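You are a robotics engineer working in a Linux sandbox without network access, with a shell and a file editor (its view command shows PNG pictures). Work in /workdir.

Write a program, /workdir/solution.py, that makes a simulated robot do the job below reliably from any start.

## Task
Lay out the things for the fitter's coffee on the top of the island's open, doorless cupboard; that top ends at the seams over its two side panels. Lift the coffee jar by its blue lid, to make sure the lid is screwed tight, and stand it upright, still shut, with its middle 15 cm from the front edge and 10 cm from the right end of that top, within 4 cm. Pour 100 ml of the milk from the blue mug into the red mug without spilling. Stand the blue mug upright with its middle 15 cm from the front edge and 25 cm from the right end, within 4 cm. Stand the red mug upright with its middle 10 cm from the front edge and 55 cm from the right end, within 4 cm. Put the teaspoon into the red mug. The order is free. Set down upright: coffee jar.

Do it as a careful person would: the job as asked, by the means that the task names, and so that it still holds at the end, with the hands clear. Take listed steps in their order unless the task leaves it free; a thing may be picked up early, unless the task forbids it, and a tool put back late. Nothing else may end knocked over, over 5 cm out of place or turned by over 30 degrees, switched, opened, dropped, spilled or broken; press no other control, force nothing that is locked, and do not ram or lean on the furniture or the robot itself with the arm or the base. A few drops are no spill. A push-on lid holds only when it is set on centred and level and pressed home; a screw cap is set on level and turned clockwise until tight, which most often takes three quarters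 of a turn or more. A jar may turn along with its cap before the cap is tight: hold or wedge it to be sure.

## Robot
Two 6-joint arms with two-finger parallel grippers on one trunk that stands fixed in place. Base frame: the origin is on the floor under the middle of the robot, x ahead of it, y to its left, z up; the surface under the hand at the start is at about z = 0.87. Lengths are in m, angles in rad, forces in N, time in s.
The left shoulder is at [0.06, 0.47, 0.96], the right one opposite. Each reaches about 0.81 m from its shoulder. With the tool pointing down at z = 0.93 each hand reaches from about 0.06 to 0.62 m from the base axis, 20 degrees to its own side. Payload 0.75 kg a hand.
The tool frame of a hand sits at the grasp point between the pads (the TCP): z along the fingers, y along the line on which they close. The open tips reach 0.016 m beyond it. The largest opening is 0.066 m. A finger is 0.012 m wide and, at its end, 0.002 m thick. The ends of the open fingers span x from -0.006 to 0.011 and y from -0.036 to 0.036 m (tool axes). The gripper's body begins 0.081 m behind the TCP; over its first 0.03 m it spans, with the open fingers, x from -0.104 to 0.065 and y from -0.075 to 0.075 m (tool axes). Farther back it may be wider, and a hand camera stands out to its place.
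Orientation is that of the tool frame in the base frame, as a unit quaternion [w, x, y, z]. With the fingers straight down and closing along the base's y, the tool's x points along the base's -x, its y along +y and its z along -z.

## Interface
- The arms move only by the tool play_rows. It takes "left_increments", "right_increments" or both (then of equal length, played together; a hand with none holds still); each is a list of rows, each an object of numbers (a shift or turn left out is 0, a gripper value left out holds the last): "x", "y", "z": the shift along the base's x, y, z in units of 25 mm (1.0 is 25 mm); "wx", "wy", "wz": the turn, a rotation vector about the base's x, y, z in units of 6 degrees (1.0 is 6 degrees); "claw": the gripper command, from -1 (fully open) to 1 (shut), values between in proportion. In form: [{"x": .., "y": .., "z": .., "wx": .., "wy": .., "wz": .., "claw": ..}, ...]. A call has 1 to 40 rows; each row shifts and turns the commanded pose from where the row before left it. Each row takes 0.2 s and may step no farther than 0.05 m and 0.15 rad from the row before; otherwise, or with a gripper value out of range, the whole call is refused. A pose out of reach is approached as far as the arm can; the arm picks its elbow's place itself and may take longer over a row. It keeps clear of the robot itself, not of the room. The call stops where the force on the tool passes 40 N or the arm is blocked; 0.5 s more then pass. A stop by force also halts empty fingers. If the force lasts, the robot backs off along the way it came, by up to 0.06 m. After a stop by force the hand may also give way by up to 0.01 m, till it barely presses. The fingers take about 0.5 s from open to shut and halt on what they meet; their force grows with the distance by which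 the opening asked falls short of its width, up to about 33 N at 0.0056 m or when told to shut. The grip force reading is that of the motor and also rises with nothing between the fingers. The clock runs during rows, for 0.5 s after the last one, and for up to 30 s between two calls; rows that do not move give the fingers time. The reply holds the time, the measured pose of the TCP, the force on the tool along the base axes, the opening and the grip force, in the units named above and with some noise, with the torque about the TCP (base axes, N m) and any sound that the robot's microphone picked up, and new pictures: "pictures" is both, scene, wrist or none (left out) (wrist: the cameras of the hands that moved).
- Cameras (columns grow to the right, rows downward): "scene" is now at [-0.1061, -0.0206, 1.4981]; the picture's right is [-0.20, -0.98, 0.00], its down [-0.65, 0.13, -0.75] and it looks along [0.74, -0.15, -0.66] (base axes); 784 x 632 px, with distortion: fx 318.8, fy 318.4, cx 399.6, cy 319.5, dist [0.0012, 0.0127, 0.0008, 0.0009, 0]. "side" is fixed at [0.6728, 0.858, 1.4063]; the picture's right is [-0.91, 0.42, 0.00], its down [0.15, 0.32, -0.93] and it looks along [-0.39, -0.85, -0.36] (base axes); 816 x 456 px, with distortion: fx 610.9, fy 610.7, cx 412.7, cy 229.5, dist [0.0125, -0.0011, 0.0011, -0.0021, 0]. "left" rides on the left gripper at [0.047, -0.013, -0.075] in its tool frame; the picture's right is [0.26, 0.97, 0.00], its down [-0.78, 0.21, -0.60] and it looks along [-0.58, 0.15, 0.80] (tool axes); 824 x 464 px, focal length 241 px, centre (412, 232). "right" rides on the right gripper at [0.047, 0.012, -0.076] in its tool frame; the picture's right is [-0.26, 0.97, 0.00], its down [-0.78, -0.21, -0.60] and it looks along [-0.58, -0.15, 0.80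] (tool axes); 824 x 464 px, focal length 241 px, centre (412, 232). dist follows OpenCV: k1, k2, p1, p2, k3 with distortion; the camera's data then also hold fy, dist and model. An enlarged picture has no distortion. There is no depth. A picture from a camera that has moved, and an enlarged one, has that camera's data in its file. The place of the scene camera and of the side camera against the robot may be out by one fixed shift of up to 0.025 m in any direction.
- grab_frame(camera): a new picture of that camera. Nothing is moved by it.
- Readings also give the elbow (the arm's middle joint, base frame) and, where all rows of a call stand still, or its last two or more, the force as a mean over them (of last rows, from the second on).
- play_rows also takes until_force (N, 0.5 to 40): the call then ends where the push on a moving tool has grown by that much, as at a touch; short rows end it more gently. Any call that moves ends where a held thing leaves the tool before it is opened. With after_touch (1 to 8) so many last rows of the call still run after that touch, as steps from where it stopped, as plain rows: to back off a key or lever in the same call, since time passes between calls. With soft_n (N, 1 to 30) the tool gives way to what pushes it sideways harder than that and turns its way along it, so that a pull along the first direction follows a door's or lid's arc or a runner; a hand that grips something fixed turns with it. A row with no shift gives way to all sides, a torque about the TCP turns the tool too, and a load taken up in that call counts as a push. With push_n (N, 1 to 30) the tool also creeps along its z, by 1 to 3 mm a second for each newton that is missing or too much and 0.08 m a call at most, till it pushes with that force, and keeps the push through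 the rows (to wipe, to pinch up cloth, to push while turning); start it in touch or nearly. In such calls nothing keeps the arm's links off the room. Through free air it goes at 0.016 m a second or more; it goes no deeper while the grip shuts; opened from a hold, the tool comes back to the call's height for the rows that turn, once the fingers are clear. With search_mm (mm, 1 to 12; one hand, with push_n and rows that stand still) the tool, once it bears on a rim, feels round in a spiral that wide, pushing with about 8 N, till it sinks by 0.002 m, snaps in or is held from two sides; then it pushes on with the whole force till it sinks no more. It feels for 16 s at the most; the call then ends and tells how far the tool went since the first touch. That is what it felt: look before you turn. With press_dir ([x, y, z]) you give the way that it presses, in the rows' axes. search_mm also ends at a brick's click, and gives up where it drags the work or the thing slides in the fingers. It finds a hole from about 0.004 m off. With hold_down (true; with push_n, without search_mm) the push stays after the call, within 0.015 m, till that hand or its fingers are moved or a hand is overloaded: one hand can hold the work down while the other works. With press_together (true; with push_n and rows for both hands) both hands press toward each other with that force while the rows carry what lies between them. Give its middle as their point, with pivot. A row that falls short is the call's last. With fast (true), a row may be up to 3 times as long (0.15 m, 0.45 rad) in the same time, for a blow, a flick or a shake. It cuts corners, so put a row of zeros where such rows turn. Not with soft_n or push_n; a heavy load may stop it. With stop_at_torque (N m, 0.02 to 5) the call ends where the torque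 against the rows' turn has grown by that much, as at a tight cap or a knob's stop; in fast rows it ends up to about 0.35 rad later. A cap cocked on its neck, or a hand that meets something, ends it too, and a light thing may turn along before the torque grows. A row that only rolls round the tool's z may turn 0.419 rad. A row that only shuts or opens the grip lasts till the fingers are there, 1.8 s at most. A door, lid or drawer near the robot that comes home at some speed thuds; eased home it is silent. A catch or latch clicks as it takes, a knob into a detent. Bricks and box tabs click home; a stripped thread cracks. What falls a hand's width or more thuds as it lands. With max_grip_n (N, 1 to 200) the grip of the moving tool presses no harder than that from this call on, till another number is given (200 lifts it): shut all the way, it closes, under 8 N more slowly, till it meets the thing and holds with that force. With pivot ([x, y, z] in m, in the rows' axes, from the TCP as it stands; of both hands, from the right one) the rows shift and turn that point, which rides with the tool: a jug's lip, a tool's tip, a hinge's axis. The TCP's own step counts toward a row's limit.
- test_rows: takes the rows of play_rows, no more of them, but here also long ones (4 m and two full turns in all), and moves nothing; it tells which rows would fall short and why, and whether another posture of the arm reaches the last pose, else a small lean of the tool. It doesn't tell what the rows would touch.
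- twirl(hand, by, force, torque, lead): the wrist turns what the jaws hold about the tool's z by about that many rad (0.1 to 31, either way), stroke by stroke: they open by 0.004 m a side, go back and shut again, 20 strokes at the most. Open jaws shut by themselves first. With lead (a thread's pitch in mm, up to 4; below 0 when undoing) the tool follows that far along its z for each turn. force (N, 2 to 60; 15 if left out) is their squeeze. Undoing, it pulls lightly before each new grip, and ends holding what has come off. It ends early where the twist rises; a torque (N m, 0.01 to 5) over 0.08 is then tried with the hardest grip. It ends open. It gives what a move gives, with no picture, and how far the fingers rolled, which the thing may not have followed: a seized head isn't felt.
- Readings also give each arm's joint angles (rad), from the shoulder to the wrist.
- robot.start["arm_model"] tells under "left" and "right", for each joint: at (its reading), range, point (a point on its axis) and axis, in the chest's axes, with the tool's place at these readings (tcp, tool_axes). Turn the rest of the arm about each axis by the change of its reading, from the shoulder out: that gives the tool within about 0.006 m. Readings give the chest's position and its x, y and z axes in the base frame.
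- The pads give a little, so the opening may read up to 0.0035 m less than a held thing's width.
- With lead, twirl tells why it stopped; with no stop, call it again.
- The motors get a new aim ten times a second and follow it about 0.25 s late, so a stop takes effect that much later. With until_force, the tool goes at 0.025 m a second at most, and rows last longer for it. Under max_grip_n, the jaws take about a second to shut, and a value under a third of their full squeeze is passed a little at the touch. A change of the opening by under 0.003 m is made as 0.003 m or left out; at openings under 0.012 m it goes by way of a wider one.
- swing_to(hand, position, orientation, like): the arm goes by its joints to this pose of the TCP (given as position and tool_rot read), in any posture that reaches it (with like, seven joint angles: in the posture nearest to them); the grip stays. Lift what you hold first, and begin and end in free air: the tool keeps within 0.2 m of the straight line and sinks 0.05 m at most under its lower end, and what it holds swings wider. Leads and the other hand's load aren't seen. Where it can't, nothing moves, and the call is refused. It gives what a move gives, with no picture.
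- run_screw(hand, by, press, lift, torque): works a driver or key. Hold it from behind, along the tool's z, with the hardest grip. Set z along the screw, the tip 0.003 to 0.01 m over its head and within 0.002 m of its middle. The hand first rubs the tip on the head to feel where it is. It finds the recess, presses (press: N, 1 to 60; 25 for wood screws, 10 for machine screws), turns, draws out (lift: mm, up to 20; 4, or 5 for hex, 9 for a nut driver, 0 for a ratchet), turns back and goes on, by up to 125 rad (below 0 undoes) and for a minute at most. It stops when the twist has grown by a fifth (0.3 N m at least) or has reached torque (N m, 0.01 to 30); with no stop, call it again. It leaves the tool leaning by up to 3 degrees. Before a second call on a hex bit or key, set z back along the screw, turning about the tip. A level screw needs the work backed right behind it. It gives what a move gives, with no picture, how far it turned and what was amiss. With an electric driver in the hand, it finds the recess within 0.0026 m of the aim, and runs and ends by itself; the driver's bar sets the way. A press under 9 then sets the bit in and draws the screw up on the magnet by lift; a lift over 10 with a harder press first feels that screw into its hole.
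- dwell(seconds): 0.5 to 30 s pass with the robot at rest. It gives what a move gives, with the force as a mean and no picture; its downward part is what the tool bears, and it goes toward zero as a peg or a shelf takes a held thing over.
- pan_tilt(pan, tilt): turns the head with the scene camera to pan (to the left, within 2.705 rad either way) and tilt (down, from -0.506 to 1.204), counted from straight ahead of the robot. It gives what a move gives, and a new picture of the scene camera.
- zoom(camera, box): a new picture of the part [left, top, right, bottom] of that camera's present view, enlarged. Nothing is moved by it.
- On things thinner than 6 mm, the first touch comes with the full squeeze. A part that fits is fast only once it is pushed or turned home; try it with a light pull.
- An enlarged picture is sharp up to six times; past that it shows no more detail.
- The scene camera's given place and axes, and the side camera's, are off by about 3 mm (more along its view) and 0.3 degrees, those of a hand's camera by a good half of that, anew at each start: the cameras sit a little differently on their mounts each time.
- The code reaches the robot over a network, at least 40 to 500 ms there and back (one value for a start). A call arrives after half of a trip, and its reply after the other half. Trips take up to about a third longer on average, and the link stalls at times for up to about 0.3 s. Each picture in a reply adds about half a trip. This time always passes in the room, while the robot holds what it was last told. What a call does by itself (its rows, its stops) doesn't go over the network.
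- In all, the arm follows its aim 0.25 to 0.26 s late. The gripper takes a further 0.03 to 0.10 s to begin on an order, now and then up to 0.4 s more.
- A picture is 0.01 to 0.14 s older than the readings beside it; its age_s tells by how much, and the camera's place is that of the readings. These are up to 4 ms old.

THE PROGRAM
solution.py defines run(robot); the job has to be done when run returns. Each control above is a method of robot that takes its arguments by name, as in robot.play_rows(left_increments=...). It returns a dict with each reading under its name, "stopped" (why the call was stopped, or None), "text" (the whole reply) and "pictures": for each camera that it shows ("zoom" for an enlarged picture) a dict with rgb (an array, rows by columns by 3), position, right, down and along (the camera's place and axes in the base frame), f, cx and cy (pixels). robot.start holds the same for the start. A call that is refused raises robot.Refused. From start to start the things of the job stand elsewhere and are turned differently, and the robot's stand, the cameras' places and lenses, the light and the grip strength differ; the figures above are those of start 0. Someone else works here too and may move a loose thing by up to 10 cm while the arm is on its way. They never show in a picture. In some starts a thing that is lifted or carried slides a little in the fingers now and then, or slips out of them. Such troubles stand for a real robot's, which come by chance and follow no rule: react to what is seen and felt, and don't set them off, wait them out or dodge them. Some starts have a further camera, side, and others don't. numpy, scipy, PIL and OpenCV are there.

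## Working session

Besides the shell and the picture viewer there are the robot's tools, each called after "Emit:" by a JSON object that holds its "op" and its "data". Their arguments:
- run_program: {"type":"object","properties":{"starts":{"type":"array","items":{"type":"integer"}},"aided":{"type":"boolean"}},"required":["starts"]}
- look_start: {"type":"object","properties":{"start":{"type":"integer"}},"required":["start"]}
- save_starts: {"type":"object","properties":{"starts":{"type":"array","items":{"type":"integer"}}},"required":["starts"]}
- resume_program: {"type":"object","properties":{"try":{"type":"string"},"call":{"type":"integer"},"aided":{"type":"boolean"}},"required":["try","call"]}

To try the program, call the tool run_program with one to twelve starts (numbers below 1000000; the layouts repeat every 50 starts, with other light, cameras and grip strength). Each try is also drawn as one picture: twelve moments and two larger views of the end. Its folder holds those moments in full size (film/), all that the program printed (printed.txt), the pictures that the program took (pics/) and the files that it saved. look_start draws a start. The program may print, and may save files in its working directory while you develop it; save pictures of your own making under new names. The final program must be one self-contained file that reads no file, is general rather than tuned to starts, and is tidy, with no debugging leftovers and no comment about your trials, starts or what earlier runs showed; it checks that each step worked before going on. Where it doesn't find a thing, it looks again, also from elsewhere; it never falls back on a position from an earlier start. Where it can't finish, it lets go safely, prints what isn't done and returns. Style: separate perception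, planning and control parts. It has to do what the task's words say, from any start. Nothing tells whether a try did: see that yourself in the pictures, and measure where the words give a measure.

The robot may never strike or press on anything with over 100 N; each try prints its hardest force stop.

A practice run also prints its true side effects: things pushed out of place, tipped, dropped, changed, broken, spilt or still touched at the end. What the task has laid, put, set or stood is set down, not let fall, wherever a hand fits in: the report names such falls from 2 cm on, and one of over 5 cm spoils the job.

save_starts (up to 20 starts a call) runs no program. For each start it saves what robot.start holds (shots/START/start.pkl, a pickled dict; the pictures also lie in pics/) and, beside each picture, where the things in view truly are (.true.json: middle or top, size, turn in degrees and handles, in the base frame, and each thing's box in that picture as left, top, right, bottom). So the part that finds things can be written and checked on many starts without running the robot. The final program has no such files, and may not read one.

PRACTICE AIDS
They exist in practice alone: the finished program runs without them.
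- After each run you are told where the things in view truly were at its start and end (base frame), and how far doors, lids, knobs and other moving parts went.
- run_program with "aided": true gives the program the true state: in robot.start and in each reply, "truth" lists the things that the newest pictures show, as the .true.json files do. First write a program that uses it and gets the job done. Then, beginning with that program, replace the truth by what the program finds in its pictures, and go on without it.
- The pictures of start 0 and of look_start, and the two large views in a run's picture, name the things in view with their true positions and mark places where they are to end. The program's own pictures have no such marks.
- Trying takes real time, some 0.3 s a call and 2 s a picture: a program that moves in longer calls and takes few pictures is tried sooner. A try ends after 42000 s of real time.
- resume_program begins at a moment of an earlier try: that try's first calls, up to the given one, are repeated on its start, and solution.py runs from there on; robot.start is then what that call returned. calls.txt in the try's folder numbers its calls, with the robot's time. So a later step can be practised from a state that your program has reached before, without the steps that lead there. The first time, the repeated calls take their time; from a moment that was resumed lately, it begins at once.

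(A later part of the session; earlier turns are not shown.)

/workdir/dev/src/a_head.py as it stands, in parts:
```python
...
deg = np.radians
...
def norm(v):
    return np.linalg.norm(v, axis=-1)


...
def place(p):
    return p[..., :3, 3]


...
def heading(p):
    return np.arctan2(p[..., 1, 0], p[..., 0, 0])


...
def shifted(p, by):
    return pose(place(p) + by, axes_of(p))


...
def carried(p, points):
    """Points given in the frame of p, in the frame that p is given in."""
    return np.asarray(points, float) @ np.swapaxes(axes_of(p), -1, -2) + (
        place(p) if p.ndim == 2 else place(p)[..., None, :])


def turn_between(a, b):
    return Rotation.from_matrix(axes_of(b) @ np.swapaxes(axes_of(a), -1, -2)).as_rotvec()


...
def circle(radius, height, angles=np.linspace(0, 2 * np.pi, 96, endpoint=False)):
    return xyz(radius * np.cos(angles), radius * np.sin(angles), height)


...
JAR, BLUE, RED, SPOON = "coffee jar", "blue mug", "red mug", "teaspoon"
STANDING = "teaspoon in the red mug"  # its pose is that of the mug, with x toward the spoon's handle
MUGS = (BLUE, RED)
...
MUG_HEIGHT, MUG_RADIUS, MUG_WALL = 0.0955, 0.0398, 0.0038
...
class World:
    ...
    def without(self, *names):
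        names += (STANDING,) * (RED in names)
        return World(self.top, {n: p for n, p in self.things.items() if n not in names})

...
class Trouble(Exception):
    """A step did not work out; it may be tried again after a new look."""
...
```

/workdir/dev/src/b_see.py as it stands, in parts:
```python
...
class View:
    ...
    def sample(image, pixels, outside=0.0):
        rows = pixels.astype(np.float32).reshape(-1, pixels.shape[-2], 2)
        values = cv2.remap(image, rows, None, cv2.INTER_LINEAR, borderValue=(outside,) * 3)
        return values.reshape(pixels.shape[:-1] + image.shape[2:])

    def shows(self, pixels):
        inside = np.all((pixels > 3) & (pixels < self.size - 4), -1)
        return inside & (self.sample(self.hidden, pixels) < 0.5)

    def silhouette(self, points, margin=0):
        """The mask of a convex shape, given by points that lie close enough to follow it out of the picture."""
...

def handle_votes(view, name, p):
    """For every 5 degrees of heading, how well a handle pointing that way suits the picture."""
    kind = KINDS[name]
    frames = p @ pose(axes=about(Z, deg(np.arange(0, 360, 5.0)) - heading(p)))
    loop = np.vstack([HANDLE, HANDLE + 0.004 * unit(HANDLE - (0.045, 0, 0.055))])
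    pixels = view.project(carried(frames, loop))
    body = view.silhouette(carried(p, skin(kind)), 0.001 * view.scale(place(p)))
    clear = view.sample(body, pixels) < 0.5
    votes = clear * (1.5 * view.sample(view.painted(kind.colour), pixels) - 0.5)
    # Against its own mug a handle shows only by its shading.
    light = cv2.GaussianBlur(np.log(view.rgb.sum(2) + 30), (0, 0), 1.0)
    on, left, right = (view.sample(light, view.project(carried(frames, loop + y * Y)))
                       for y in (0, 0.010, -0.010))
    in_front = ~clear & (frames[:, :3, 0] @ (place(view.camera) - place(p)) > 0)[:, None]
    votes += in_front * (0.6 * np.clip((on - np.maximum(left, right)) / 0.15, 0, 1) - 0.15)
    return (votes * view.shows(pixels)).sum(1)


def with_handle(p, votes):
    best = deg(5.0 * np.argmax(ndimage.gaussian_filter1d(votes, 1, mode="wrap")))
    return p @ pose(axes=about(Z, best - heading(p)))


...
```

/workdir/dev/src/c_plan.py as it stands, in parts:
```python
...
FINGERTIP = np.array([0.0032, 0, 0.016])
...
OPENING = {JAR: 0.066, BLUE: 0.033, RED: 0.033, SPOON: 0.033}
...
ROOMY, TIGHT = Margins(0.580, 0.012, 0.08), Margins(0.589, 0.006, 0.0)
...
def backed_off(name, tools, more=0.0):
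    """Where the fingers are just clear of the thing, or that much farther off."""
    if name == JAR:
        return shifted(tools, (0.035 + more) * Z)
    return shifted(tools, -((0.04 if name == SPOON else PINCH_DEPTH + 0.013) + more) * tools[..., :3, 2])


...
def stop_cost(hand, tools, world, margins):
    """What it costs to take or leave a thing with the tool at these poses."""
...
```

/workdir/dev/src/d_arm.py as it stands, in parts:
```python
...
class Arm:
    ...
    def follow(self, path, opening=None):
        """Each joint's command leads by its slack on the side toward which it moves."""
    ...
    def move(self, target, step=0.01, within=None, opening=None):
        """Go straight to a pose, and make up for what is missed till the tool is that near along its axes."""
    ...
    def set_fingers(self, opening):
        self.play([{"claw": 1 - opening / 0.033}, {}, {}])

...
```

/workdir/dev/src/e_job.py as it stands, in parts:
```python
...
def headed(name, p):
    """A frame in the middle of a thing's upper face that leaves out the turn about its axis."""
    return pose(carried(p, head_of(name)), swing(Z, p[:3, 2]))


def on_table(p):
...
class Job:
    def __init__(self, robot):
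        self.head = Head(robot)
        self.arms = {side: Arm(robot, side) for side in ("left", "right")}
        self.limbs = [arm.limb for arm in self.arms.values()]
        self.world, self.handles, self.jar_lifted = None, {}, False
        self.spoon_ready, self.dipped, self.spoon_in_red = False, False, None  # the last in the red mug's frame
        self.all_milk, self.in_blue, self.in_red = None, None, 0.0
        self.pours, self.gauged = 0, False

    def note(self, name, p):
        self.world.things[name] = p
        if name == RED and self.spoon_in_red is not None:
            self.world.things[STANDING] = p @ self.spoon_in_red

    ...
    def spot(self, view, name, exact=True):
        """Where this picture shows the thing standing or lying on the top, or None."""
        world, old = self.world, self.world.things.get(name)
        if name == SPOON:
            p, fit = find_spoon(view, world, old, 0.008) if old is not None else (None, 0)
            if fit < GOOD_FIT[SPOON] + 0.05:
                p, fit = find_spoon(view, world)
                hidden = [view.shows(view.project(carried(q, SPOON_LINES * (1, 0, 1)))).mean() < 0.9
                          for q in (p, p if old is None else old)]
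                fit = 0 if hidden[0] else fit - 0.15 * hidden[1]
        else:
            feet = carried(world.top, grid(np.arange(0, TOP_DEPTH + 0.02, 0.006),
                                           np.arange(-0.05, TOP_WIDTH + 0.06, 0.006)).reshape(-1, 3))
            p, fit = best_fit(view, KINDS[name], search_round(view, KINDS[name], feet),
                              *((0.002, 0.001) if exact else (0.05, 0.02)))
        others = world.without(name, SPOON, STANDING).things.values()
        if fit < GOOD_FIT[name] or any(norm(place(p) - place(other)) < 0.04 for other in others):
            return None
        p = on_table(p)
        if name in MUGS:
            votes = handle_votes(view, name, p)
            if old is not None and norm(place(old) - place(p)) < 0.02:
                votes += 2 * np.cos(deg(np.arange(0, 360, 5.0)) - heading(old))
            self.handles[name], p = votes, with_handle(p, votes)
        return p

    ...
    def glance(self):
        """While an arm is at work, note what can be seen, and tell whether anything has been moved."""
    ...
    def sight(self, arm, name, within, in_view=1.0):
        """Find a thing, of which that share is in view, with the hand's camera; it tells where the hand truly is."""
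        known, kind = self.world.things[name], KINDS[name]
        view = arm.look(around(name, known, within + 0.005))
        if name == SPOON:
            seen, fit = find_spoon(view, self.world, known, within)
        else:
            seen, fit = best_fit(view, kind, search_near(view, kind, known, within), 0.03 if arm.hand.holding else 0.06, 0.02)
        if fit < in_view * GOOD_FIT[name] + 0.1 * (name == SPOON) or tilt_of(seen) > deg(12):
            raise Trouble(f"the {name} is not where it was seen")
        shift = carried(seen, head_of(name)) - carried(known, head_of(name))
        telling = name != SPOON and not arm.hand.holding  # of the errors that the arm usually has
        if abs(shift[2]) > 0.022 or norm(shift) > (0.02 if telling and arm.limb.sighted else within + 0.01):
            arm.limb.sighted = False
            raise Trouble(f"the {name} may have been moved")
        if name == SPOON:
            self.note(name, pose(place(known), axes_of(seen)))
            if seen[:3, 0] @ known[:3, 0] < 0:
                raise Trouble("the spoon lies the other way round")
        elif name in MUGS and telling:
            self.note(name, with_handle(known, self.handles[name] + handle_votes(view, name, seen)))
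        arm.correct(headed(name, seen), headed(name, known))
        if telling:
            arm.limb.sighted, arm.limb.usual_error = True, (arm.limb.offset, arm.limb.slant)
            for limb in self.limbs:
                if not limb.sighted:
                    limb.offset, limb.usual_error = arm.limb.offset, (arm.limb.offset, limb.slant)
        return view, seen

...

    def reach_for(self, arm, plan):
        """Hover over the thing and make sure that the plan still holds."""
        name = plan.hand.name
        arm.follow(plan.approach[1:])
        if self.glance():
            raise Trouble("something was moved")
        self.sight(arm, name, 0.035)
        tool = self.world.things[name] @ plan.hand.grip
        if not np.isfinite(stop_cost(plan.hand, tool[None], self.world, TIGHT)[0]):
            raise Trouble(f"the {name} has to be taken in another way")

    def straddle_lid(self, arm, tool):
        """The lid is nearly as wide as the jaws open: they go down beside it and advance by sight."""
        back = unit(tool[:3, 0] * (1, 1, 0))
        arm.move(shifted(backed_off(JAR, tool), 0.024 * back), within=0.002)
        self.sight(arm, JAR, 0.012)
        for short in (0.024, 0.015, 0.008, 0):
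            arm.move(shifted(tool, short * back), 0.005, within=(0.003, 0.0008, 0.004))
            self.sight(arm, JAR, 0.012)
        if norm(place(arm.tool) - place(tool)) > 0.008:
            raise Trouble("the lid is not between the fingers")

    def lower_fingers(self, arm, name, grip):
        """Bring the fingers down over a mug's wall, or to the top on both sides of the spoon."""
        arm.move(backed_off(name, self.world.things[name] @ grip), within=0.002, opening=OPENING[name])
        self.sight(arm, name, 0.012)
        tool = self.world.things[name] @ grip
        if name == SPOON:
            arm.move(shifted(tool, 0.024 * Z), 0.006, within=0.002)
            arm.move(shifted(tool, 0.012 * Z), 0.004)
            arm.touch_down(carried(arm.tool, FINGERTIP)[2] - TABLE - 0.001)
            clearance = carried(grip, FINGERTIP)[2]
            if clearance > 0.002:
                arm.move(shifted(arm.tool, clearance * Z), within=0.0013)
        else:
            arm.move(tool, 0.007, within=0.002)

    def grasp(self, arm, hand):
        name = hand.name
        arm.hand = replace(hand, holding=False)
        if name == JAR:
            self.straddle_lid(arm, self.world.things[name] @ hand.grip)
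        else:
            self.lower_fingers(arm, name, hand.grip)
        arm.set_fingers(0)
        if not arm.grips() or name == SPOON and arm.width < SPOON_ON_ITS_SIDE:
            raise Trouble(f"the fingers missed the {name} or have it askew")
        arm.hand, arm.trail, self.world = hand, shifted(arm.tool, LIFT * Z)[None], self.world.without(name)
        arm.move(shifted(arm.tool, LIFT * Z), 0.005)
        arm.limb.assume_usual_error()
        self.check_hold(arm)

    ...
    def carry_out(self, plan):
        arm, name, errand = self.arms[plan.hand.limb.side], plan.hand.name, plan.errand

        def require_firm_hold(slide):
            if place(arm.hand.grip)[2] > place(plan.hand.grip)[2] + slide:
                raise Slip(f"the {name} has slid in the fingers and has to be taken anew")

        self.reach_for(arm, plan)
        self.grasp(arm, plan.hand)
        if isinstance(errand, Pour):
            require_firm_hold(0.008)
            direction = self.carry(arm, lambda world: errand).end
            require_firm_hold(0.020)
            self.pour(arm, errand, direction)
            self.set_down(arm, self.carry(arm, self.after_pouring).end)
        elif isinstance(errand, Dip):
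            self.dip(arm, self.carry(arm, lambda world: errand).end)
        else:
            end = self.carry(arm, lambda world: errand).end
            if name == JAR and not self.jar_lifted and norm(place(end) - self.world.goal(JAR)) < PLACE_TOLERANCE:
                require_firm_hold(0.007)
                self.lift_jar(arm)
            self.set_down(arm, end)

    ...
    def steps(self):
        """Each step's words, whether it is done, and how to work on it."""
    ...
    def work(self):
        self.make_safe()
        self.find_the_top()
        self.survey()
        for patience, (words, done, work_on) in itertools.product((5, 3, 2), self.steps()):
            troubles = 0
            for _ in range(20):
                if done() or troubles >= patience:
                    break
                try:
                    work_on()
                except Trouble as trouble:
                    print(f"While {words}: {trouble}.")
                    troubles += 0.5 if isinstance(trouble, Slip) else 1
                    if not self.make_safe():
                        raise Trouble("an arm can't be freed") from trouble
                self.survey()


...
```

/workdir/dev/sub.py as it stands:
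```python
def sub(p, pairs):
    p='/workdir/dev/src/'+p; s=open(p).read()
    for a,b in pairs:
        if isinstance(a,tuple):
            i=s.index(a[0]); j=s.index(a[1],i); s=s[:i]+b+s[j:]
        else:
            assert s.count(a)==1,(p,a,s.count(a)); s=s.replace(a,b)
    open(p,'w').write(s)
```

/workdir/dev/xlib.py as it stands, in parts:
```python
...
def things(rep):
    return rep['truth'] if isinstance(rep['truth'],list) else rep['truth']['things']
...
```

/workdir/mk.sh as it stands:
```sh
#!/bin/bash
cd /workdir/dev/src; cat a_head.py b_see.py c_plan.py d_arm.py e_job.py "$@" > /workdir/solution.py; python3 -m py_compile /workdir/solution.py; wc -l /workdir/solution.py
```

Emit:
{"op": "run_program", "data": {"starts": [66,67,53,54,61,68,50], "aided": true}}

```text
start 66: the program ran to its end; ended at 552 s after 310 calls; force stops 2, the hardest at 40 N; side effects: none; picture: runs/032_start66/film.png
truly, at the start (base frame, m): coffee jar middle [0.495, -0.243, 0.951], turned -133.0 degrees; island open cupboard top top [0.4, -0.125, 0.87], turned -90.0 degrees; mug middle [0.402, 0.09, 0.917], turned 180.0 degrees; mug middle [0.46, -0.083, 0.917], turned 165.0 degrees; teaspoon middle [0.308, -0.201, 0.877], turned 122.0 degrees; lid middle [0.495, -0.243, 1.023], turned -133.0 degrees; tool battery middle [0.536, 0.398, 0.908], turned -86.0 degrees; battery two release catch middle [0.542, 0.341, 0.908], turned to -0.0 degrees (shut 0.0, open 12.0); last cleat screw middle [0.57, 0.59, 0.926], slid to 0.0 (shut 0.0, open 0.018); middle cleat screw middle [0.57, 0.71, 0.926], slid to 0.0 (shut 0.0, open 0.018)
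truly, at the end (base frame, m): coffee jar middle [0.407, -0.351, 0.951], turned -132.0 degrees; island open cupboard top top [0.4, -0.125, 0.87], turned -90.0 degrees; mug middle [0.412, -0.208, 0.917], turned -87.0 degrees; mug middle [0.352, 0.104, 0.917], turned 170.0 degrees; teaspoon middle [0.37, 0.086, 0.937], turned 83.0 degrees; lid middle [0.407, -0.351, 1.023], turned -132.0 degrees; tool battery middle [0.536, 0.398, 0.908], turned -86.0 degrees; last cleat screw middle [0.57, 0.59, 0.926], slid to 0.0 (shut 0.0, open 0.018); battery two release catch middle [0.542, 0.341, 0.908], turned to -0.0 degrees (shut 0.0, open 12.0); long spirit level middle [0.599, -0.562, 0.898], turned 92.0 degrees; middle cleat screw middle [0.57, 0.71, 0.926], slid to 0.0 (shut 0.0, open 0.018)
truly, parts that move: battery two release catch turns from 0 (shut) to 12 (open) degrees: -0 at the start, -0 to -0 on the way, -0 at the end; last cleat screw slides from 0 (shut) to 18 (open) mm: 0 at the start, 0 to 0 on the way, 0 at the end; middle cleat screw slides from 0 (shut) to 18 (open) mm: 0 at the start, 0 to 0 on the way, 0 at the end; cordless drill chuck turns from 0 (shut) to 360 (open) degrees: -0 at the start, -0 to -0 on the way, -0 at the end; cordless drill trigger slides from 0 (shut) to 9 (open) mm: -0 at the start, -0 to -0 on the way, -0 at the end
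While lifting the jar and standing it in its place: the coffee jar slipped out of the fingers.
While carrying the blue mug: the right arm stopped: stopped in row 4 (right hand): the force on the tool passed its limit at 40 N (the readings are from after the stop); the commanded pose is now the measured one.
While standing the red mug in its place: there is no clear way for the blue mug.
While freeing the right arm: the right arm stopped: stopped in row 4 (right hand): the force on the tool passed its limit at 40 N (the readings are from after the stop); the commanded pose is now the measured one.
The coffee things are laid out.

start 67: the program ran to its end; ended at 344 s after 218 calls; force stops 0; side effects: none; picture: runs/032_start67/film.png
truly, at the start (base frame, m): coffee jar middle [0.451, -0.094, 0.951], turned 166.0 degrees; island open cupboard top top [0.45, -0.075, 0.87], turned -90.0 degrees; mug middle [0.511, 0.137, 0.917], turned -10.0 degrees; mug middle [0.504, 0.017, 0.917], turned -1.0 degrees; teaspoon middle [0.336, -0.107, 0.877], turned 98.0 degrees; lid middle [0.451, -0.094, 1.023], turned 166.0 degrees
truly, at the end (base frame, m): coffee jar middle [0.461, -0.301, 0.951], turned 152.0 degrees; island open cupboard top top [0.45, -0.075, 0.87], turned -90.0 degrees; mug middle [0.458, -0.16, 0.917], turned -102.0 degrees; mug middle [0.41, 0.158, 0.917], turned 58.0 degrees; teaspoon middle [0.415, 0.134, 0.938], turned 156.0 degrees; lid middle [0.461, -0.301, 1.023], turned 152.0 degrees; tool battery middle [0.586, 0.448, 0.908], turned -86.0 degrees; battery two release catch middle [0.592, 0.391, 0.908], turned to -0.0 degrees (shut 0.0, open 12.0); last cleat screw middle [0.62, 0.64, 0.926], slid to 0.0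 (shut 0.0, open 0.018)
truly, parts that move: battery two release catch turns from 0 (shut) to 12 (open) degrees: -0 at the start, -0 to -0 on the way, -0 at the end; last cleat screw slides from 0 (shut) to 18 (open) mm: 0 at the start, 0 to 0 on the way, 0 at the end; cordless drill trigger slides from 0 (shut) to 9 (open) mm: -0 at the start, -0 to -0 on the way, -0 at the end; cordless drill chuck turns from 0 (shut) to 360 (open) degrees: -0 at the start, -0 to -0 on the way, -0 at the end
The coffee things are laid out.

start 53: the program ran to its end; ended at 491 s after 258 calls; force stops 0; side effects: none; picture: runs/032_start53/film.png
truly, at the start (base frame, m): coffee jar middle [0.498, -0.189, 0.951], turned 38.0 degrees; island open cupboard top top [0.45, -0.025, 0.87], turned -90.0 degrees; mug middle [0.499, 0.224, 0.917], turned 160.0 degrees; mug middle [0.511, 0.072, 0.917], turned -29.0 degrees; teaspoon middle [0.399, -0.066, 0.877], turned -23.0 degrees; lid middle [0.498, -0.189, 1.023], turned 38.0 degrees
truly, at the end (base frame, m): coffee jar middle [0.458, -0.252, 0.951], turned 43.0 degrees; island open cupboard top top [0.45, -0.025, 0.87], turned -90.0 degrees; mug middle [0.462, -0.097, 0.917], turned 75.0 degrees; mug middle [0.414, 0.208, 0.917], turned 90.0 degrees; teaspoon middle [0.423, 0.189, 0.934], turned 163.0 degrees; lid middle [0.458, -0.252, 1.023], turned 43.0 degrees; tool battery middle [0.586, 0.498, 0.908], turned -86.0 degrees; battery two release catch middle [0.592, 0.441, 0.908], turned to -0.0 degrees (shut 0.0, open 12.0)
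truly, parts that move: battery two release catch turns from 0 (shut) to 12 (open) degrees: -0 at the start, -0 to -0 on the way, -0 at the end; cordless drill chuck turns from 0 (shut) to 360 (open) degrees: -0 at the start, -0 to -0 on the way, -0 at the end; cordless drill trigger slides from 0 (shut) to 9 (open) mm: -0 at the start, -0 to -0 on the way, -0 at the end
While pouring the milk: the blue mug has to be taken in another way.
While pouring the milk: the blue mug has to be taken in another way.
While pouring the milk: the blue mug has to be taken in another way.
While pouring the milk: the blue mug has to be taken in another way.
While pouring the milk: the blue mug has to be taken in another way.
While standing the blue mug in its place: the left hand is held up.
While standing the blue mug in its place: the blue mug has to be taken in another way.
While standing the blue mug in its place: there is no clear way for the blue mug.
While pouring the milk: the mugs are not ready.
While pouring the milk: the mugs are not ready.
While pouring the milk: the mugs are not ready.
While pouring the milk: the mugs are not ready.
While pouring the milk: the mugs are not ready.
Not done: pouring the milk.

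start 54: the program ran to its end; ended at 540 s after 251 calls; force stops 0; side effects: none; picture: runs/032_start54/film.png
truly, at the start (base frame, m): coffee jar middle [0.498, -0.249, 0.951], turned -80.0 degrees; island open cupboard top top [0.4, -0.025, 0.87], turned -90.0 degrees; mug middle [0.445, 0.214, 0.917], turned 9.0 degrees; mug middle [0.378, 0.103, 0.917], turned -179.0 degrees; teaspoon middle [0.359, -0.1, 0.877], turned 124.0 degrees; lid middle [0.498, -0.249, 1.023], turned -80.0 degrees
truly, at the end (base frame, m): coffee jar middle [0.408, -0.253, 0.951], turned -92.0 degrees; island open cupboard top top [0.4, -0.025, 0.87], turned -90.0 degrees; mug middle [0.41, -0.11, 0.917], turned -90.0 degrees; mug middle [0.358, 0.207, 0.917], turned 169.0 degrees; teaspoon middle [0.393, 0.212, 0.94], turned -153.0 degrees; lid middle [0.408, -0.253, 1.023], turned -92.0 degrees; tool battery middle [0.536, 0.498, 0.908], turned -86.0 degrees; battery two release catch middle [0.542, 0.441, 0.908], turned to -0.0 degrees (shut 0.0, open 12.0); long spirit level middle [0.599, -0.462, 0.898], turned 92.0 degrees
truly, parts that move: battery two release catch turns from 0 (shut) to 12 (open) degrees: -0 at the start, -0 to -0 on the way, -0 at the end; last cleat screw slides from 0 (shut) to 18 (open) mm: 0 at the start, 0 to 0 on the way, 0 at the end; cordless drill chuck turns from 0 (shut) to 360 (open) degrees: -0 at the start, -0 to -0 on the way, -0 at the end; cordless drill trigger slides from 0 (shut) to 9 (open) mm: -0 at the start, -0 to -0 on the way, -0 at the end
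While laying the spoon ready: the teaspoon is not where it was seen.
While laying the spoon ready: something was moved.
The coffee things are laid out.

start 61: the program ran to its end; ended at 362 s after 206 calls; force stops 0; side effects: none; picture: runs/032_start61/film.png
truly, at the start (base frame, m): coffee jar middle [0.443, -0.169, 0.951], turned 129.0 degrees; island open cupboard top top [0.4, -0.075, 0.87], turned -90.0 degrees; mug middle [0.455, 0.172, 0.917], turned 126.0 degrees; mug middle [0.44, 0.006, 0.917], turned 66.0 degrees; teaspoon middle [0.3, -0.092, 0.877], turned -65.0 degrees; lid middle [0.443, -0.169, 1.023], turned 129.0 degrees; tool battery middle [0.536, 0.448, 0.908], turned -86.0 degrees; battery two release catch middle [0.542, 0.391, 0.908], turned to -0.0 degrees (shut 0.0, open 12.0); last cleat screw middle [0.57, 0.64, 0.926], slid to 0.0 (shut 0.0, open 0.018)
truly, at the end (base frame, m): coffee jar middle [0.41, -0.3, 0.951], turned 115.0 degrees; island open cupboard top top [0.4, -0.075, 0.87], turned -90.0 degrees; mug middle [0.418, -0.161, 0.917], turned -49.0 degrees; mug middle [0.367, 0.156, 0.917], turned 82.0 degrees; teaspoon middle [0.376, 0.123, 0.939], turned 144.0 degrees; lid middle [0.41, -0.3, 1.023], turned 115.0 degrees; tool battery middle [0.536, 0.448, 0.908], turned -86.0 degrees; battery two release catch middle [0.542, 0.391, 0.908], turned to -0.0 degrees (shut 0.0, open 12.0); last cleat screw middle [0.57, 0.64, 0.926], slid to 0.0 (shut 0.0, open 0.018); long spirit level middle [0.599, -0.511, 0.898], turned 92.0 degrees
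truly, parts that move: battery two release catch turns from 0 (shut) to 12 (open) degrees: -0 at the start, -0 to -0 on the way, -0 at the end; last cleat screw slides from 0 (shut) to 18 (open) mm: 0 at the start, 0 to 0 on the way, 0 at the end; cordless drill trigger slides from 0 (shut) to 9 (open) mm: -0 at the start, -0 to -0 on the way, -0 at the end; cordless drill chuck turns from 0 (shut) to 360 (open) degrees: -0 at the start, -0 to -0 on the way, -0 at the end; middle cleat screw slides from 0 (shut) to 18 (open) mm: 0 at the start, 0 to 0 on the way, 0 at the end
The coffee things are laid out.

start 68: the program ran to its end; ended at 394 s after 230 calls; force stops 0; side effects: none; picture: runs/032_start68/film.png
truly, at the start (base frame, m): coffee jar middle [0.48, -0.054, 0.951], turned -46.0 degrees; island open cupboard top top [0.45, -0.025, 0.87], turned -90.0 degrees; mug middle [0.465, 0.244, 0.917], turned -147.0 degrees; mug middle [0.495, 0.093, 0.917], turned -1.0 degrees; teaspoon middle [0.331, 0.014, 0.877], turned -81.0 degrees; lid middle [0.48, -0.054, 1.023], turned -46.0 degrees; long spirit level middle [0.649, -0.461, 0.898], turned 92.0 degrees
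truly, at the end (base frame, m): coffee jar middle [0.462, -0.252, 0.951], turned -61.0 degrees; island open cupboard top top [0.45, -0.025, 0.87], turned -90.0 degrees; mug middle [0.461, -0.11, 0.917], turned -112.0 degrees; mug middle [0.404, 0.209, 0.917], turned 101.0 degrees; teaspoon middle [0.399, 0.174, 0.939], turned 83.0 degrees; lid middle [0.462, -0.252, 1.023], turned -61.0 degrees; tool battery middle [0.586, 0.498, 0.908], turned -86.0 degrees; battery two release catch middle [0.592, 0.441, 0.908], turned to -0.0 degrees (shut 0.0, open 12.0)
truly, parts that move: battery two release catch turns from 0 (shut) to 12 (open) degrees: -0 at the start, -0 to -0 on the way, -0 at the end; cordless drill trigger slides from 0 (shut) to 9 (open) mm: -0 at the start, -0 to -0 on the way, -0 at the end; cordless drill chuck turns from 0 (shut) to 360 (open) degrees: -0 at the start, -0 to -0 on the way, -0 at the end
The coffee things are laid out.

start 50: the program ran to its end; ended at 426 s after 214 calls; force stops 0; side effects: none; picture: runs/032_start50/film.png
truly, at the start (base frame, m): coffee jar middle [0.467, -0.248, 0.951], turned 162.0 degrees; island open cupboard top top [0.4, -0.125, 0.87], turned -90.0 degrees; mug middle [0.473, 0.096, 0.917], turned 5.0 degrees; mug middle [0.473, -0.031, 0.917], turned 69.0 degrees; teaspoon middle [0.305, -0.058, 0.877], turned -88.0 degrees; lid middle [0.467, -0.248, 1.023], turned 162.0 degrees; tool battery middle [0.536, 0.398, 0.908], turned -86.0 degrees; battery two release catch middle [0.542, 0.341, 0.908], turned to -0.0 degrees (shut 0.0, open 12.0)
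truly, at the end (base frame, m): coffee jar middle [0.407, -0.35, 0.951], turned 147.0 degrees; island open cupboard top top [0.4, -0.125, 0.87], turned -90.0 degrees; mug middle [0.408, -0.209, 0.917], turned -91.0 degrees; mug middle [0.364, 0.11, 0.917], turned 71.0 degrees; teaspoon middle [0.377, 0.088, 0.94], turned 156.0 degrees; lid middle [0.407, -0.35, 1.023], turned 147.0 degrees; tool battery middle [0.536, 0.398, 0.908], turned -86.0 degrees; battery two release catch middle [0.542, 0.341, 0.908], turned to -0.0 degrees (shut 0.0, open 12.0); long spirit level middle [0.599, -0.562, 0.898], turned 92.0 degrees
truly, parts that move: battery two release catch turns from 0 (shut) to 12 (open) degrees: -0 at the start, -0 to -0 on the way, -0 at the end; cordless drill trigger slides from 0 (shut) to 9 (open) mm: -0 at the start, -0 to -0 on the way, -0 at the end; cordless drill chuck turns from 0 (shut) to 360 (open) degrees: -0 at the start, -0 to -0 on the way, -0 at the end
The coffee things are laid out.
```

```bash
cd /workdir; grep -v "lid in tool" runs/032_start53/log.txt | cut -c1-170 | sed -n '1,3p;14,110p'; echo; grep -v "lid in tool" runs/032_start66/log.txt | cut -c1-170 | sed -n '22,62p'
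```

```text
[4 t12] top [ 314. -364.  870.] 0.0 dz 3.6
[5 t12] survey coffee[189 162]0 blue[207 572]160 red[186 435]-30 teaspoon[ 88 286]-22
[5 t12] PLAN right coffee jar Put lean 20 az 180 end [150. 100.]
[30 t46]  hold 1.00 w 64.4 moved [ 0.  -0.1 -0.1] [-0.1  0.   0. ]
[32 t48]  locate True 0.71 off [-3.6 11.2 -0.7] slant [-0.8  1.3 -0. ] tilt 0.2
[37 t54]  touch exp 7.0 went 6.1 calls 4
[42 t64] survey blue[207 572]160 red[186 434]-30 teaspoon[ 87 286]-22 coffee[148  99]0
[42 t64] PLAN left red mug Put lean 10 az 138 end [100.  540.5]
[45 t72]  sight red 0.84 off [-3.4  9.3  0. ] slant [ 3.4 -1.8 -0. ] head -30
[49 t78]   move left [ 0.7 -1.  -2.4] [-1.8  0.6 -4.2] [-1.5  1.4 -2.2] [ 0.   0.2 -0.1]
[50 t78]  sight red 0.83 off [-3.9  9.   1.9] slant [ 3.4 -2.2 -0. ] head -30
[52 t83]  shut w 5.9 shift [ 0.5 -0.3 -0.6]
[54 t84]  hold 0.62 w 5.9 moved [-2.2 -1.3 -1.1] [0.9 0.7 0.2]
[56 t90]  hold 0.62 w 5.9 moved [-0.   0.1  0.1] [0.2 0.1 0. ]
[58 t90]  locate True 0.48 off [ 4.1 10.8 -3.1] slant [ 3.1 -2.1 -0. ] tilt 0.8
[62 t97]  touch exp 6.8 went 3.9 calls 3
[67 t108] survey blue[207 572]-140 teaspoon[ 88 286]-22 coffee[148  99]0 red[104 544]90
[67 t108] PLAN right teaspoon Put lean 0 az 180 end [ 58. 250.]
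[70 t117]  sight teaspoon 0.86 off [-0.3 10.  -0.3] slant [-0.9  1.2 -0. ] head -22
[73 t122]  sight teaspoon 0.85 off [-0.9 10.5 -0.3] slant [-0.9  1.2 -0. ] head -22
[79 t130]  touch exp 11.7 went 12.8 calls 4
[82 t134]  shut w 6.3 shift [0.  0.4 1.1]
[83 t135]  hold 0.85 w 6.3 moved [0. 0. 0.] [0. 0. 0.]
[84 t138]  hold 0.85 w 6.3 moved [0. 0. 0.] [0. 0. 0.]
[85 t138]  locate False 0.56 off [-2.9  9.8 -0.3] slant [-0.9  1.2 -0. ] tilt 1.1
[89 t144]  touch exp 8.4 went 7.1 calls 3
[94 t156] survey blue[208 572]-140 coffee[148  99]0 red[104 544]90 teaspoon[ 58 245]-81
[97 t163]  sight blue 0.88 off [-2.2 11.3  1.3] slant [ 3.2 -0.6  0. ] head 160
[98 t168]  level 49.5 plain 0.75 ml 163
[98 t168]  level 48.7 plain 0.69 ml 160
[98 t168] GAUGE all 161.1208376894311 blue 161.1208376894311 red 0.0
[99 t168] survey blue[209 572]-140 coffee[148  99]0 red[104 544]90 teaspoon[ 58 245]-81
[99 t168] PLAN left blue mug Pour lean 0 az -85 end 70.0
[102 t175]  sight blue 0.96 off [-5.4  9.8  0.1] slant [ 3.8 -1.   0. ] head 160
[102 t175] PRINT While pouring the milk: the blue mug has to be taken in another way.
[102 t175] RECOVER [(None, False, 0.0658), (None, False, 0.0661)] fit 0.96
[104 t183] survey blue[209 572]-140 coffee[148  99]0 red[104 544]90 teaspoon[ 58 245]-81
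[104 t183] PLAN left blue mug Pour lean 0 az -85 end 70.0
[107 t190]  sight blue 0.96 off [-6.  10.4  0.8] slant [ 3.8 -1.1  0. ] head 160
[107 t190] PRINT While pouring the milk: the blue mug has to be taken in another way.
[107 t190] RECOVER [(None, False, 0.0658), (None, False, 0.0661)] fit 0.96
[109 t197] survey blue[207 572]-140 coffee[148  99]0 red[104 544]90 teaspoon[ 58 245]-81
[109 t197] PLAN left blue mug Pour lean 10 az 66 end 70.0
[112 t205]  sight blue 0.90 off [-4.   9.8  1.3] slant [ 3.3 -1.3  0. ] head 160
[112 t205] PRINT While pouring the milk: the blue mug has to be taken in another way.
[112 t205] RECOVER [(None, False, 0.0658), (None, False, 0.0661)] fit 0.90
[114 t213] survey blue[208 572]-140 coffee[148  99]0 red[104 544]90 teaspoon[ 58 245]-81
[114 t213] PLAN left blue mug Pour lean 10 az -93 end 29.999999999999996
[117 t220]  sight blue 1.00 off [-2.7 11.9 -1.8] slant [2.4 1.1 0.1] head 160
[117 t220] PRINT While pouring the milk: the blue mug has to be taken in another way.
[117 t220] RECOVER [(None, False, 0.0658), (None, False, 0.0661)] fit 1.00
[119 t227] survey blue[208 572]-140 coffee[148  99]0 red[104 544]90 teaspoon[ 58 245]-81
[119 t227] PLAN left blue mug Pour lean 0 az -85 end 70.0
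[122 t234]  sight blue 0.98 off [-4.7 10.3 -0.2] slant [ 3.9 -1.   0. ] head 160
[122 t234] PRINT While pouring the milk: the blue mug has to be taken in another way.
[122 t234] RECOVER [(None, False, 0.0658), (None, False, 0.0661)] fit 0.98
[124 t241] survey blue[207 572]-140 coffee[148  99]0 red[104 544]90 teaspoon[ 58 245]-81
[124 t241] PLAN left blue mug Put lean 10 az -132 end [ 58. 370.]
[127 t250]  sight blue 0.95 off [-5.3 10.8 -0.2] slant [ 3.1 -2.1 -0. ] head 160
[128 t254] SOUND ['left hand out of reach, approached as far as the arm can: row 5 (row 5: joint 6 at its end (1 is at the shoulder); short by 0.003 m and 0.07 rad)']
[129 t255] SOUND ['left hand out of reach, approached as far as the arm can: row 1 (row 1: joint 6 at its end (1 is at the shoulder); short by 0.006 m and 0.122 rad)']
[129 t255]   move left [-32.1   5.6  21.1] [-31.    5.2  20.7]
[129 t255] PRINT While standing the blue mug in its place: the left hand is held up.
[129 t255] RECOVER [('blue mug', False, 0.0329), (None, False, 0.0661)] fit 0.95
[132 t261]   move left [-4.4  1.7 17.2]
[134 t267] survey blue[207 572]-140 coffee[148  99]0 red[104 544]90 teaspoon[ 58 245]-81
[134 t267] PLAN left blue mug Put lean 10 az -171 end [ 75. 390.]
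[137 t274]  sight blue 0.89 off [-4.5 10.2 -0.8] slant [ 3.7 -0.6  0. ] head 160
[137 t274] PRINT While standing the blue mug in its place: the blue mug has to be taken in another way.
[137 t274] RECOVER [(None, False, 0.0658), (None, False, 0.0661)] fit 0.89
[139 t282] survey blue[208 572]-140 coffee[148  99]0 red[104 544]90 teaspoon[ 58 245]-81
[139 t282] PLAN left blue mug Put lean 0 az -80 end [ 58. 390.]
[142 t290]  sight blue 0.83 off [-3.3 10.3  1.3] slant [3.3 0.4 0. ] head 160
[145 t297]  sight blue 0.92 off [-5.2  9.9 -1.1] slant [ 3.  -0.2  0. ] head 160
[149 t302]   move left [0.6 0.7 4.3] [-1.  -2.1 -3. ] [-1.2 -0.8 -4.1] [-0.7  1.  -1.4]
[150 t304]  shut w 5.3 shift [0.6 0.1 0.7]
[152 t306]  hold 0.73 w 5.3 moved [ 0.3  1.3 -1.6] [ 0.4 -1.   0. ]
[152 t306] PRINT While standing the blue mug in its place: there is no clear way for the blue mug.
[152 t306] RECOVER [('blue mug', True, 0.0053), (None, False, 0.0661)] fit 0.73
[155 t313]  locate True 0.60 off [ 3.6 12.5 -7.2] slant [ 3.5 -1.6 -0. ] tilt 1.3
[163 t322]  touch exp 0.0 went 8.9 calls 7
[168 t332] survey coffee[148  99]0 red[104 544]90 teaspoon[ 58 245]-81 blue[219 583]160
[168 t332] PLAN left blue mug Put lean 20 az -58 end [ 75. 390.]
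[171 t340]  sight blue 0.95 off [-3.1  9.1  2.1] slant [ 3.  -0.8  0. ] head 160
[175 t347]   move left [-0.  -2.2 -1.2] [ 1.9  0.2 -2.7] [ 1.2 -0.7 -1.6] [-0.6 -0.1  0.5]
[176 t347]  sight blue 0.97 off [-3.9  7.8  2.7] slant [ 3.5 -1.2  0. ] head 160
[179 t352]  shut w 6.3 shift [-0.2 -0.9  0.5]
[181 t354]  hold 0.82 w 5.3 moved [-1.8 -1.8 -0.9] [0.4 4.8 0.2]
[183 t360]  hold 0.83 w 5.3 moved [ 0.  -0.1 -0. ] [-0.2  0.1 -0.1]
[185 t360]  locate True 0.69 off [ 2.7  9.3 -4.2] slant [ 2.6 -2.7 -0. ] tilt 1.8
[188 t367]  touch exp 5.0 went 0.2 calls 2
[193 t378] survey coffee[148  99]0 red[104 544]90 teaspoon[ 58 245]-81 blue[ 77 392]145
[193 t378] PLAN right blue mug Put lean 20 az 148 end [147.5 240.8]
[196 t387]  sight blue 0.93 off [-4.   8.9  0.8] slant [-1.3 -0.2  0. ] head 145
[198 t391]   move right [-1.5 -1.9 -6.7] [-0.3 -0.3 -0.9]
[199 t391]  sight blue 0.97 off [-4.1  8.2  0. ] slant [-1.3 -0.1  0. ] head 145
[201 t396]  shut w 7.3 shift [ 0.2  0.9 -0.8]
[203 t397]  hold 0.77 w 7.0 moved [-2.9  1.6 -0.4] [-1.2  2.5 -0.5]
[205 t402]  hold 0.80 w 7.0 moved [-0.  -0.1  0.1] [0.1 0.2 0. ]
[207 t402]  locate False 0.33 off [-4.1  8.2  0. ] slant [-1.3 -0.1  0. ] tilt 0.4

[43 t64]  sight coffee 1.00 off [11.8 10.8 -0.1] slant [2.4 0.2 0. ] head 0
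[45 t66]  sight coffee 0.97 off [11.6  7.8  0.6] slant [ 2.2  0.1 -0. ] head 0
[46 t68]  shut w 63.9 shift [ 0.4 -1.2  0. ]
[48 t70]  hold 0.96 w 63.9 moved [-2.1 -0.2  0.2] [ 0.1 -0.5 -0. ]
[50 t73]  hold 0.97 w 63.9 moved [0.1 0.1 0.1] [ 0.3 -0.4 -0. ]
[53 t77]  hold 1.00 w 63.9 moved [-0.1  0.1 -0.1] [ 0.1  0.5 -0. ]
[55 t79]  locate True 0.79 off [ 8.4 11.7  3.2] slant [ 1.5 -0.6 -0. ] tilt 1.6
[61 t86]  touch exp 8.3 went 10.7 calls 5
[66 t96] survey blue[159 538]180 red[215 360]165 teaspoon[ 44 250]121 coffee[146  99]0
[66 t96] PLAN right red mug Put lean 10 az 117 end [ 58. 470.]
[69 t107]  sight red 0.90 off [ 8.9 12.2  0.5] slant [ 0.4 -0.5 -0. ] head 165
[71 t111]  sight red 0.98 off [ 9.5 11.5  0.8] slant [ 0.8 -0.4 -0. ] head 165
[73 t116]  shut w 4.7 shift [-0.2  0.3 -0.5]
[75 t117]  hold 0.80 w 4.7 moved [-1.6  1.8 -1.9] [-0.   1.5 -0. ]
[77 t122]  hold 0.82 w 4.7 moved [-0.   0.1 -0. ] [-0.1  0.1 -0. ]
[79 t122]  locate True 0.50 off [10.1 11.6  1.9] slant [0.7 2.8 0. ] tilt 3.9
[84 t130]  touch exp 10.0 went 10.9 calls 4
[89 t142] survey blue[159 538]175 teaspoon[ 44 250]121 coffee[146  98]0 red[ 57 471]-175
[89 t142] PLAN right blue mug Put lean 35 az 155 end [177. 430.]
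[92 t152]  sight blue 0.80 off [ 9.2 11.4  2.5] slant [ 0.1 -0.6 -0. ] head -180
[96 t158]  sight blue 0.82 off [ 9.4 11.3  2.6] slant [ 0.  -0.6 -0. ] head 180
[100 t164]  shut w 7.4 shift [-0.1  0.3  0.2]
[101 t166]    force right [-20. -27. -11.] elbow 0.684
[102 t166]  hold 0.57 w 7.1 moved [ 0.6 -1.5  0. ] [ 1.  -1.2 -0.7]
[103 t168] STOPPED stopped in row 4 (right hand): the force on the tool passed its limit at 40 N (t [[0.269, 0.508, 1.159], [0.465, 0.063, 0.959]]
[103 t168] PRINT While carrying the blue mug: the right arm stopped: stopped in row 4 (right hand): the force on the tool passed its limit at 40 N (the readings are from 
[104 t170]    force right [-20. -28. -11.] elbow 0.635
[104 t170]   move right [ -0.9   1.8 -13.5]
[105 t170]  hold 0.61 w 7.1 moved [-0.2  0.2  0.2] [-0.1 -1.5  0. ]
[106 t170] PRINT While standing the red mug in its place: there is no clear way for the blue mug.
[106 t170] RECOVER [(None, False, 0.066), ('blue mug', True, 0.0071)] fit 0.72
[108 t176] STOPPED stopped in row 4 (right hand): the force on the tool passed its limit at 40 N (t [[0.269, 0.508, 1.159], [0.451, 0.078, 0.959]]
[108 t176] PRINT While freeing the right arm: the right arm stopped: stopped in row 4 (right hand): the force on the tool passed its limit at 40 N (the readings are from 
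[111 t182]  locate True 0.79 off [9.8 9.8 3.9] slant [-1.7  0.2 -0. ] tilt 0.4
[115 t187]  touch exp 0.0 went -1.7 calls 3
[120 t198] survey teaspoon[ 44 250]121 coffee[146  98]0 red[ 57 470]-175 blue[127 364]175
[120 t198] PLAN left red mug Put lean 0 az -110 end [106.7 543.3]
[123 t206]  sight red 0.81 off [16.9 18.2  0.1] slant [ 2.3  0.8 -0. ] head 180
[128 t213]   move left [ 1.2  0.6 -4.1] [ 0.7  0.2 -4.1] [ 0.8 -2.   1.4] [-0.3  0.2  2.7] [-0.1 -0.3  3.8]
[129 t213]  sight red 0.87 off [15.1 16.2  1. ] slant [ 3.4 -0.  -0. ] head 180
[131 t218]  shut w 5.0 shift [-0.9 -0.9 -1.4]
```

```bash
cd /workdir; python3 - <<'E'
exec(open('/workdir/dev/sub.py').read())
sub('b_see.py',[('def handle_votes(view, name, p):','def handle_votes(view, name, p, world):'),
('''    return (votes * view.shows(pixels)).sum(1)
''','''    for other, q in world.without(name, SPOON, STANDING).things.items():
        if norm(place(q) - place(view.camera)) < norm(place(p) - place(view.camera)):
            votes *= 1 - view.sample(view.silhouette(carried(q, circle(MUG_RADIUS, [[0], [MUG_HEIGHT]]))), pixels)
    return (votes * view.shows(pixels)).sum(1)
''')])
sub('e_job.py',[
('''        self.world, self.handles, self.jar_lifted = None, {}, False
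''','''        self.world, self.jar_lifted = None, False
        self.far_votes, self.close_votes = {}, {}  # of head and hands, on where the mugs' handles point
'''),
('''    def note(self, name, p):
        self.world.things[name] = p
''','''    def stayed(self, name, p):
        return name in self.world.things and norm(place(self.world.things[name]) - place(p)) < 0.02

    def note(self, name, p):
        if not self.stayed(name, p):
            self.close_votes[name] = 0
        self.world.things[name] = p
'''),
(('''            votes = handle_votes(view, name, p)
''','''        return p

    def loose_things'''),'''            self.far_votes[name] = handle_votes(view, name, p, world)
            earlier = 0
            if self.stayed(name, p):
                earlier = self.close_votes[name] + 2 * np.cos(deg(np.arange(0, 360, 5.0)) - heading(old))
            p = with_handle(p, self.far_votes[name] + earlier)
'''),
('''            self.note(name, with_handle(known, self.handles[name] + handle_votes(view, name, seen)))
''','''            self.close_votes[name] += handle_votes(view, name, seen, self.world)
            better = with_handle(known, self.far_votes[name] + self.close_votes[name])
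            if norm(turn_between(known, better)) > deg(12):
                self.note(name, better)
'''),
(('''    def reach_for(self, arm, plan):''','''    def straddle_lid'''),'''    def sight_for_grip(self, arm, hand, within):
        """Sight the thing, and give the tool's pose for the planned grip if that can still be had."""
        name, planned = hand.name, self.world.things[hand.name]
        self.sight(arm, name, within)
        tool = self.world.things[name] @ hand.grip
        if name in MUGS and not np.allclose(self.world.things[name], planned):
            raise Trouble(f"the {name}'s handle is not where it was seen")
        if not np.isfinite(stop_cost(hand, tool[None], self.world, TIGHT)[0]):
            raise Trouble(f"the {name} has to be taken in another way")
        return tool

    def reach_for(self, arm, plan):
        """Hover over the thing and make sure that the plan still holds."""
        arm.follow(plan.approach[1:])
        if self.glance():
            raise Trouble("something was moved")
        return self.sight_for_grip(arm, plan.hand, 0.035)

'''),
(('''    def lower_fingers(self, arm, name, grip):''','''        if name == SPOON:
            arm.move(shifted(tool, 0.024'''),'''    def lower_fingers(self, arm, tool):
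        """Bring the fingers down over a mug's wall, or to the top on both sides of the spoon."""
        name = arm.hand.name
        arm.move(backed_off(name, tool), within=0.002, opening=OPENING[name])
        tool = self.sight_for_grip(arm, arm.hand, 0.012)
'''),
('clearance = carried(grip, FINGERTIP)[2]','clearance = carried(arm.hand.grip, FINGERTIP)[2]'),
(('''    def grasp(self, arm, hand):''','''        arm.set_fingers(0)'''),'''    def grasp(self, arm, plan):
        hand, name = plan.hand, plan.hand.name
        tool = self.reach_for(arm, plan)
        arm.hand = replace(hand, holding=False)
        if name == JAR:
            self.straddle_lid(arm, tool)
        else:
            self.lower_fingers(arm, tool)
'''),
('''        self.reach_for(arm, plan)
        self.grasp(arm, plan.hand)
''','''        self.grasp(arm, plan)
'''),
('''        for patience, (words, done, work_on) in itertools.product((5, 3, 2), self.steps()):
''','''        steps = self.steps()
        for words, done, work_on in 2 * steps[:-1] + 3 * steps:  # once in the mug, the spoon is in the milk's way
'''),
('troubles >= patience','troubles >= 3'),
])
E
grep -n "self.handles\|reach_for\|lower_fingers\|\.grasp" dev/src/*.py; ./mk.sh z_debug.py; cat dev/t_plan.py | head -50
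```

```text
dev/src/e_job.py:236:    def reach_for(self, arm, plan):
dev/src/e_job.py:254:    def lower_fingers(self, arm, tool):
dev/src/e_job.py:271:        tool = self.reach_for(arm, plan)
dev/src/e_job.py:276:            self.lower_fingers(arm, tool)
dev/src/e_job.py:469:        self.grasp(arm, plan)
2289 /workdir/solution.py
import sys,pickle,json,time,glob
for f in ('a_head','b_see','c_plan'): exec(open(f'dev/src/{f}.py').read())
np.set_printoptions(precision=3,suppress=True,linewidth=200)
def mx(t):
    y=np.radians(t['yaw']); return np.array(t['centre'])-0.019*np.array([np.cos(y),np.sin(y),0])
def P(p,yaw): return pose((p[0],p[1],TABLE),about(Z,deg(yaw)))
def world_of(s):
    J=[]
    for f in glob.glob(f'shots/{s}/pics/*.true.json'):
        j=json.load(open(f)); J+=j if isinstance(j,list) else j['things']
    tr={t['name']:t for t in J}; mugs=sorted({tuple(t['centre']):t for t in J if t['name']=='mug'}.values(),key=lambda t:-mx(t)[1])
    top=np.array([t for t in J if 'cupboard' in t['name']][0]['top'])
    return World(pose(top-[0.142,0.326,0]),{JAR:P(tr[JAR]['centre'],0),BLUE:P(mx(mugs[0]),mugs[0]['yaw']),RED:P(mx(mugs[1]),mugs[1]['yaw']),SPOON:P(tr[SPOON]['centre'],tr[SPOON]['yaw'])})
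def at(w,n): p=w.on_top(place(w.things[n])); return f'({p[0]*100:.0f},{p[1]*100:.0f},{np.degrees(heading(w.things[n])):.0f})'
def lean(h): return int(round(np.degrees(np.arccos(-h.grip[2,2]))))
def simulate(w,verbose=False):
    L,R=Limb('left'),Limb('right'); limbs=[L,R]; log=['s'+at(w,SPOON)]; tmax=0
    steps=[(JAR,lambda w:put_at_goal(JAR,w),R,()),(RED,lambda w:put_at_goal(RED,w),L,()),(BLUE,lambda w:Pour(deg(40)),L,(RED,)),(BLUE,lambda w:put_at_goal(BLUE,w),R,()),(SPOON,lambda w:Dip(),L,(RED,))]
    done=set()
    for rnd in range(2):
      for k,(name,errand,taker,fixed) in enumerate(steps):
        for attempt in range(7):
            if k in done or (k in(0,1,3) and w.miss(name)<0.02): break
            t=time.time(); p=(k==2 and attempt==0 and plan_spoon_ready(limbs,w)) or plan_step(limbs,name,errand,w,fixed); tmax=max(tmax,time.time()-t)
            if p is None: log.append(f'FAIL{k}'); break
            n=p.hand.name; tag=f"{p.hand.limb.side[0].upper()}{n[0] if n!=SPOON else 's'}{lean(p.hand) or ''}"
            if isinstance(p.errand,Put) and n==RED and STANDING in w.things: w.things[STANDING]=p.end@np.linalg.inv(w.things[RED])@w.things[STANDING]
            if isinstance(p.errand,Put): w.things[n]=p.end; log.append(tag+('*' if n in GOALS and w.miss(n)<0.02 else at(w,n)))
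            elif isinstance(p.errand,Dip): del w.things[SPOON]; w.things[STANDING]=pose(place(w.things[RED]),about(Z,p.end[0])); done.add(k); log.append(tag+f'dip{np.degrees(p.end[0]):.0f}/{np.degrees(p.end[1]):.0f}')
            else:
                done.add(k); t=time.time(); dip=None; start=p.carry[-1]
                q=plan_errand([(0,p.hand,start)],put_anywhere(BLUE,w,place(w.things[RED]),R,keep_clear=room_needed(dip,w) if dip else None),w,ROOMY); tmax=max(tmax,time.time()-t)
                verbose and print((place(p.hand.thing_at(p.carry))[::3,2]*1e3-870).astype(int),np.degrees(tilt_of(p.hand.thing_at(p.carry)))[::3].astype(int)); log.append(tag+f'pour{np.degrees(p.end):.0f}'+('' if q else 'FAILput'))
                if q: w.things[BLUE]=q.end; log[-1]+=at(w,BLUE)
    return ' '.join(log)+f' | {tmax:.1f}s'
if __name__=='__main__':
    for s in map(int,sys.argv[1:]):
        w=world_of(s%20); rng=np.random.default_rng(s)
        if s>=20:
            for n in w.things:
                for k in range(200):
                    p=pose(place(w.things[n])+np.r_[rng.uniform(-0.07,0.07,2),0],about(Z,rng.uniform(0,7)))
                    if len(put_among(n,p[None],np.zeros(1),w).ends): w.things[n]=p; break
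        pickle.dump(w.__dict__,open(f'/tmp/w{s}.pkl','wb')); print(s,place(w.top)[:2],simulate(w,'V' in __import__('os').environ),flush=True)
```

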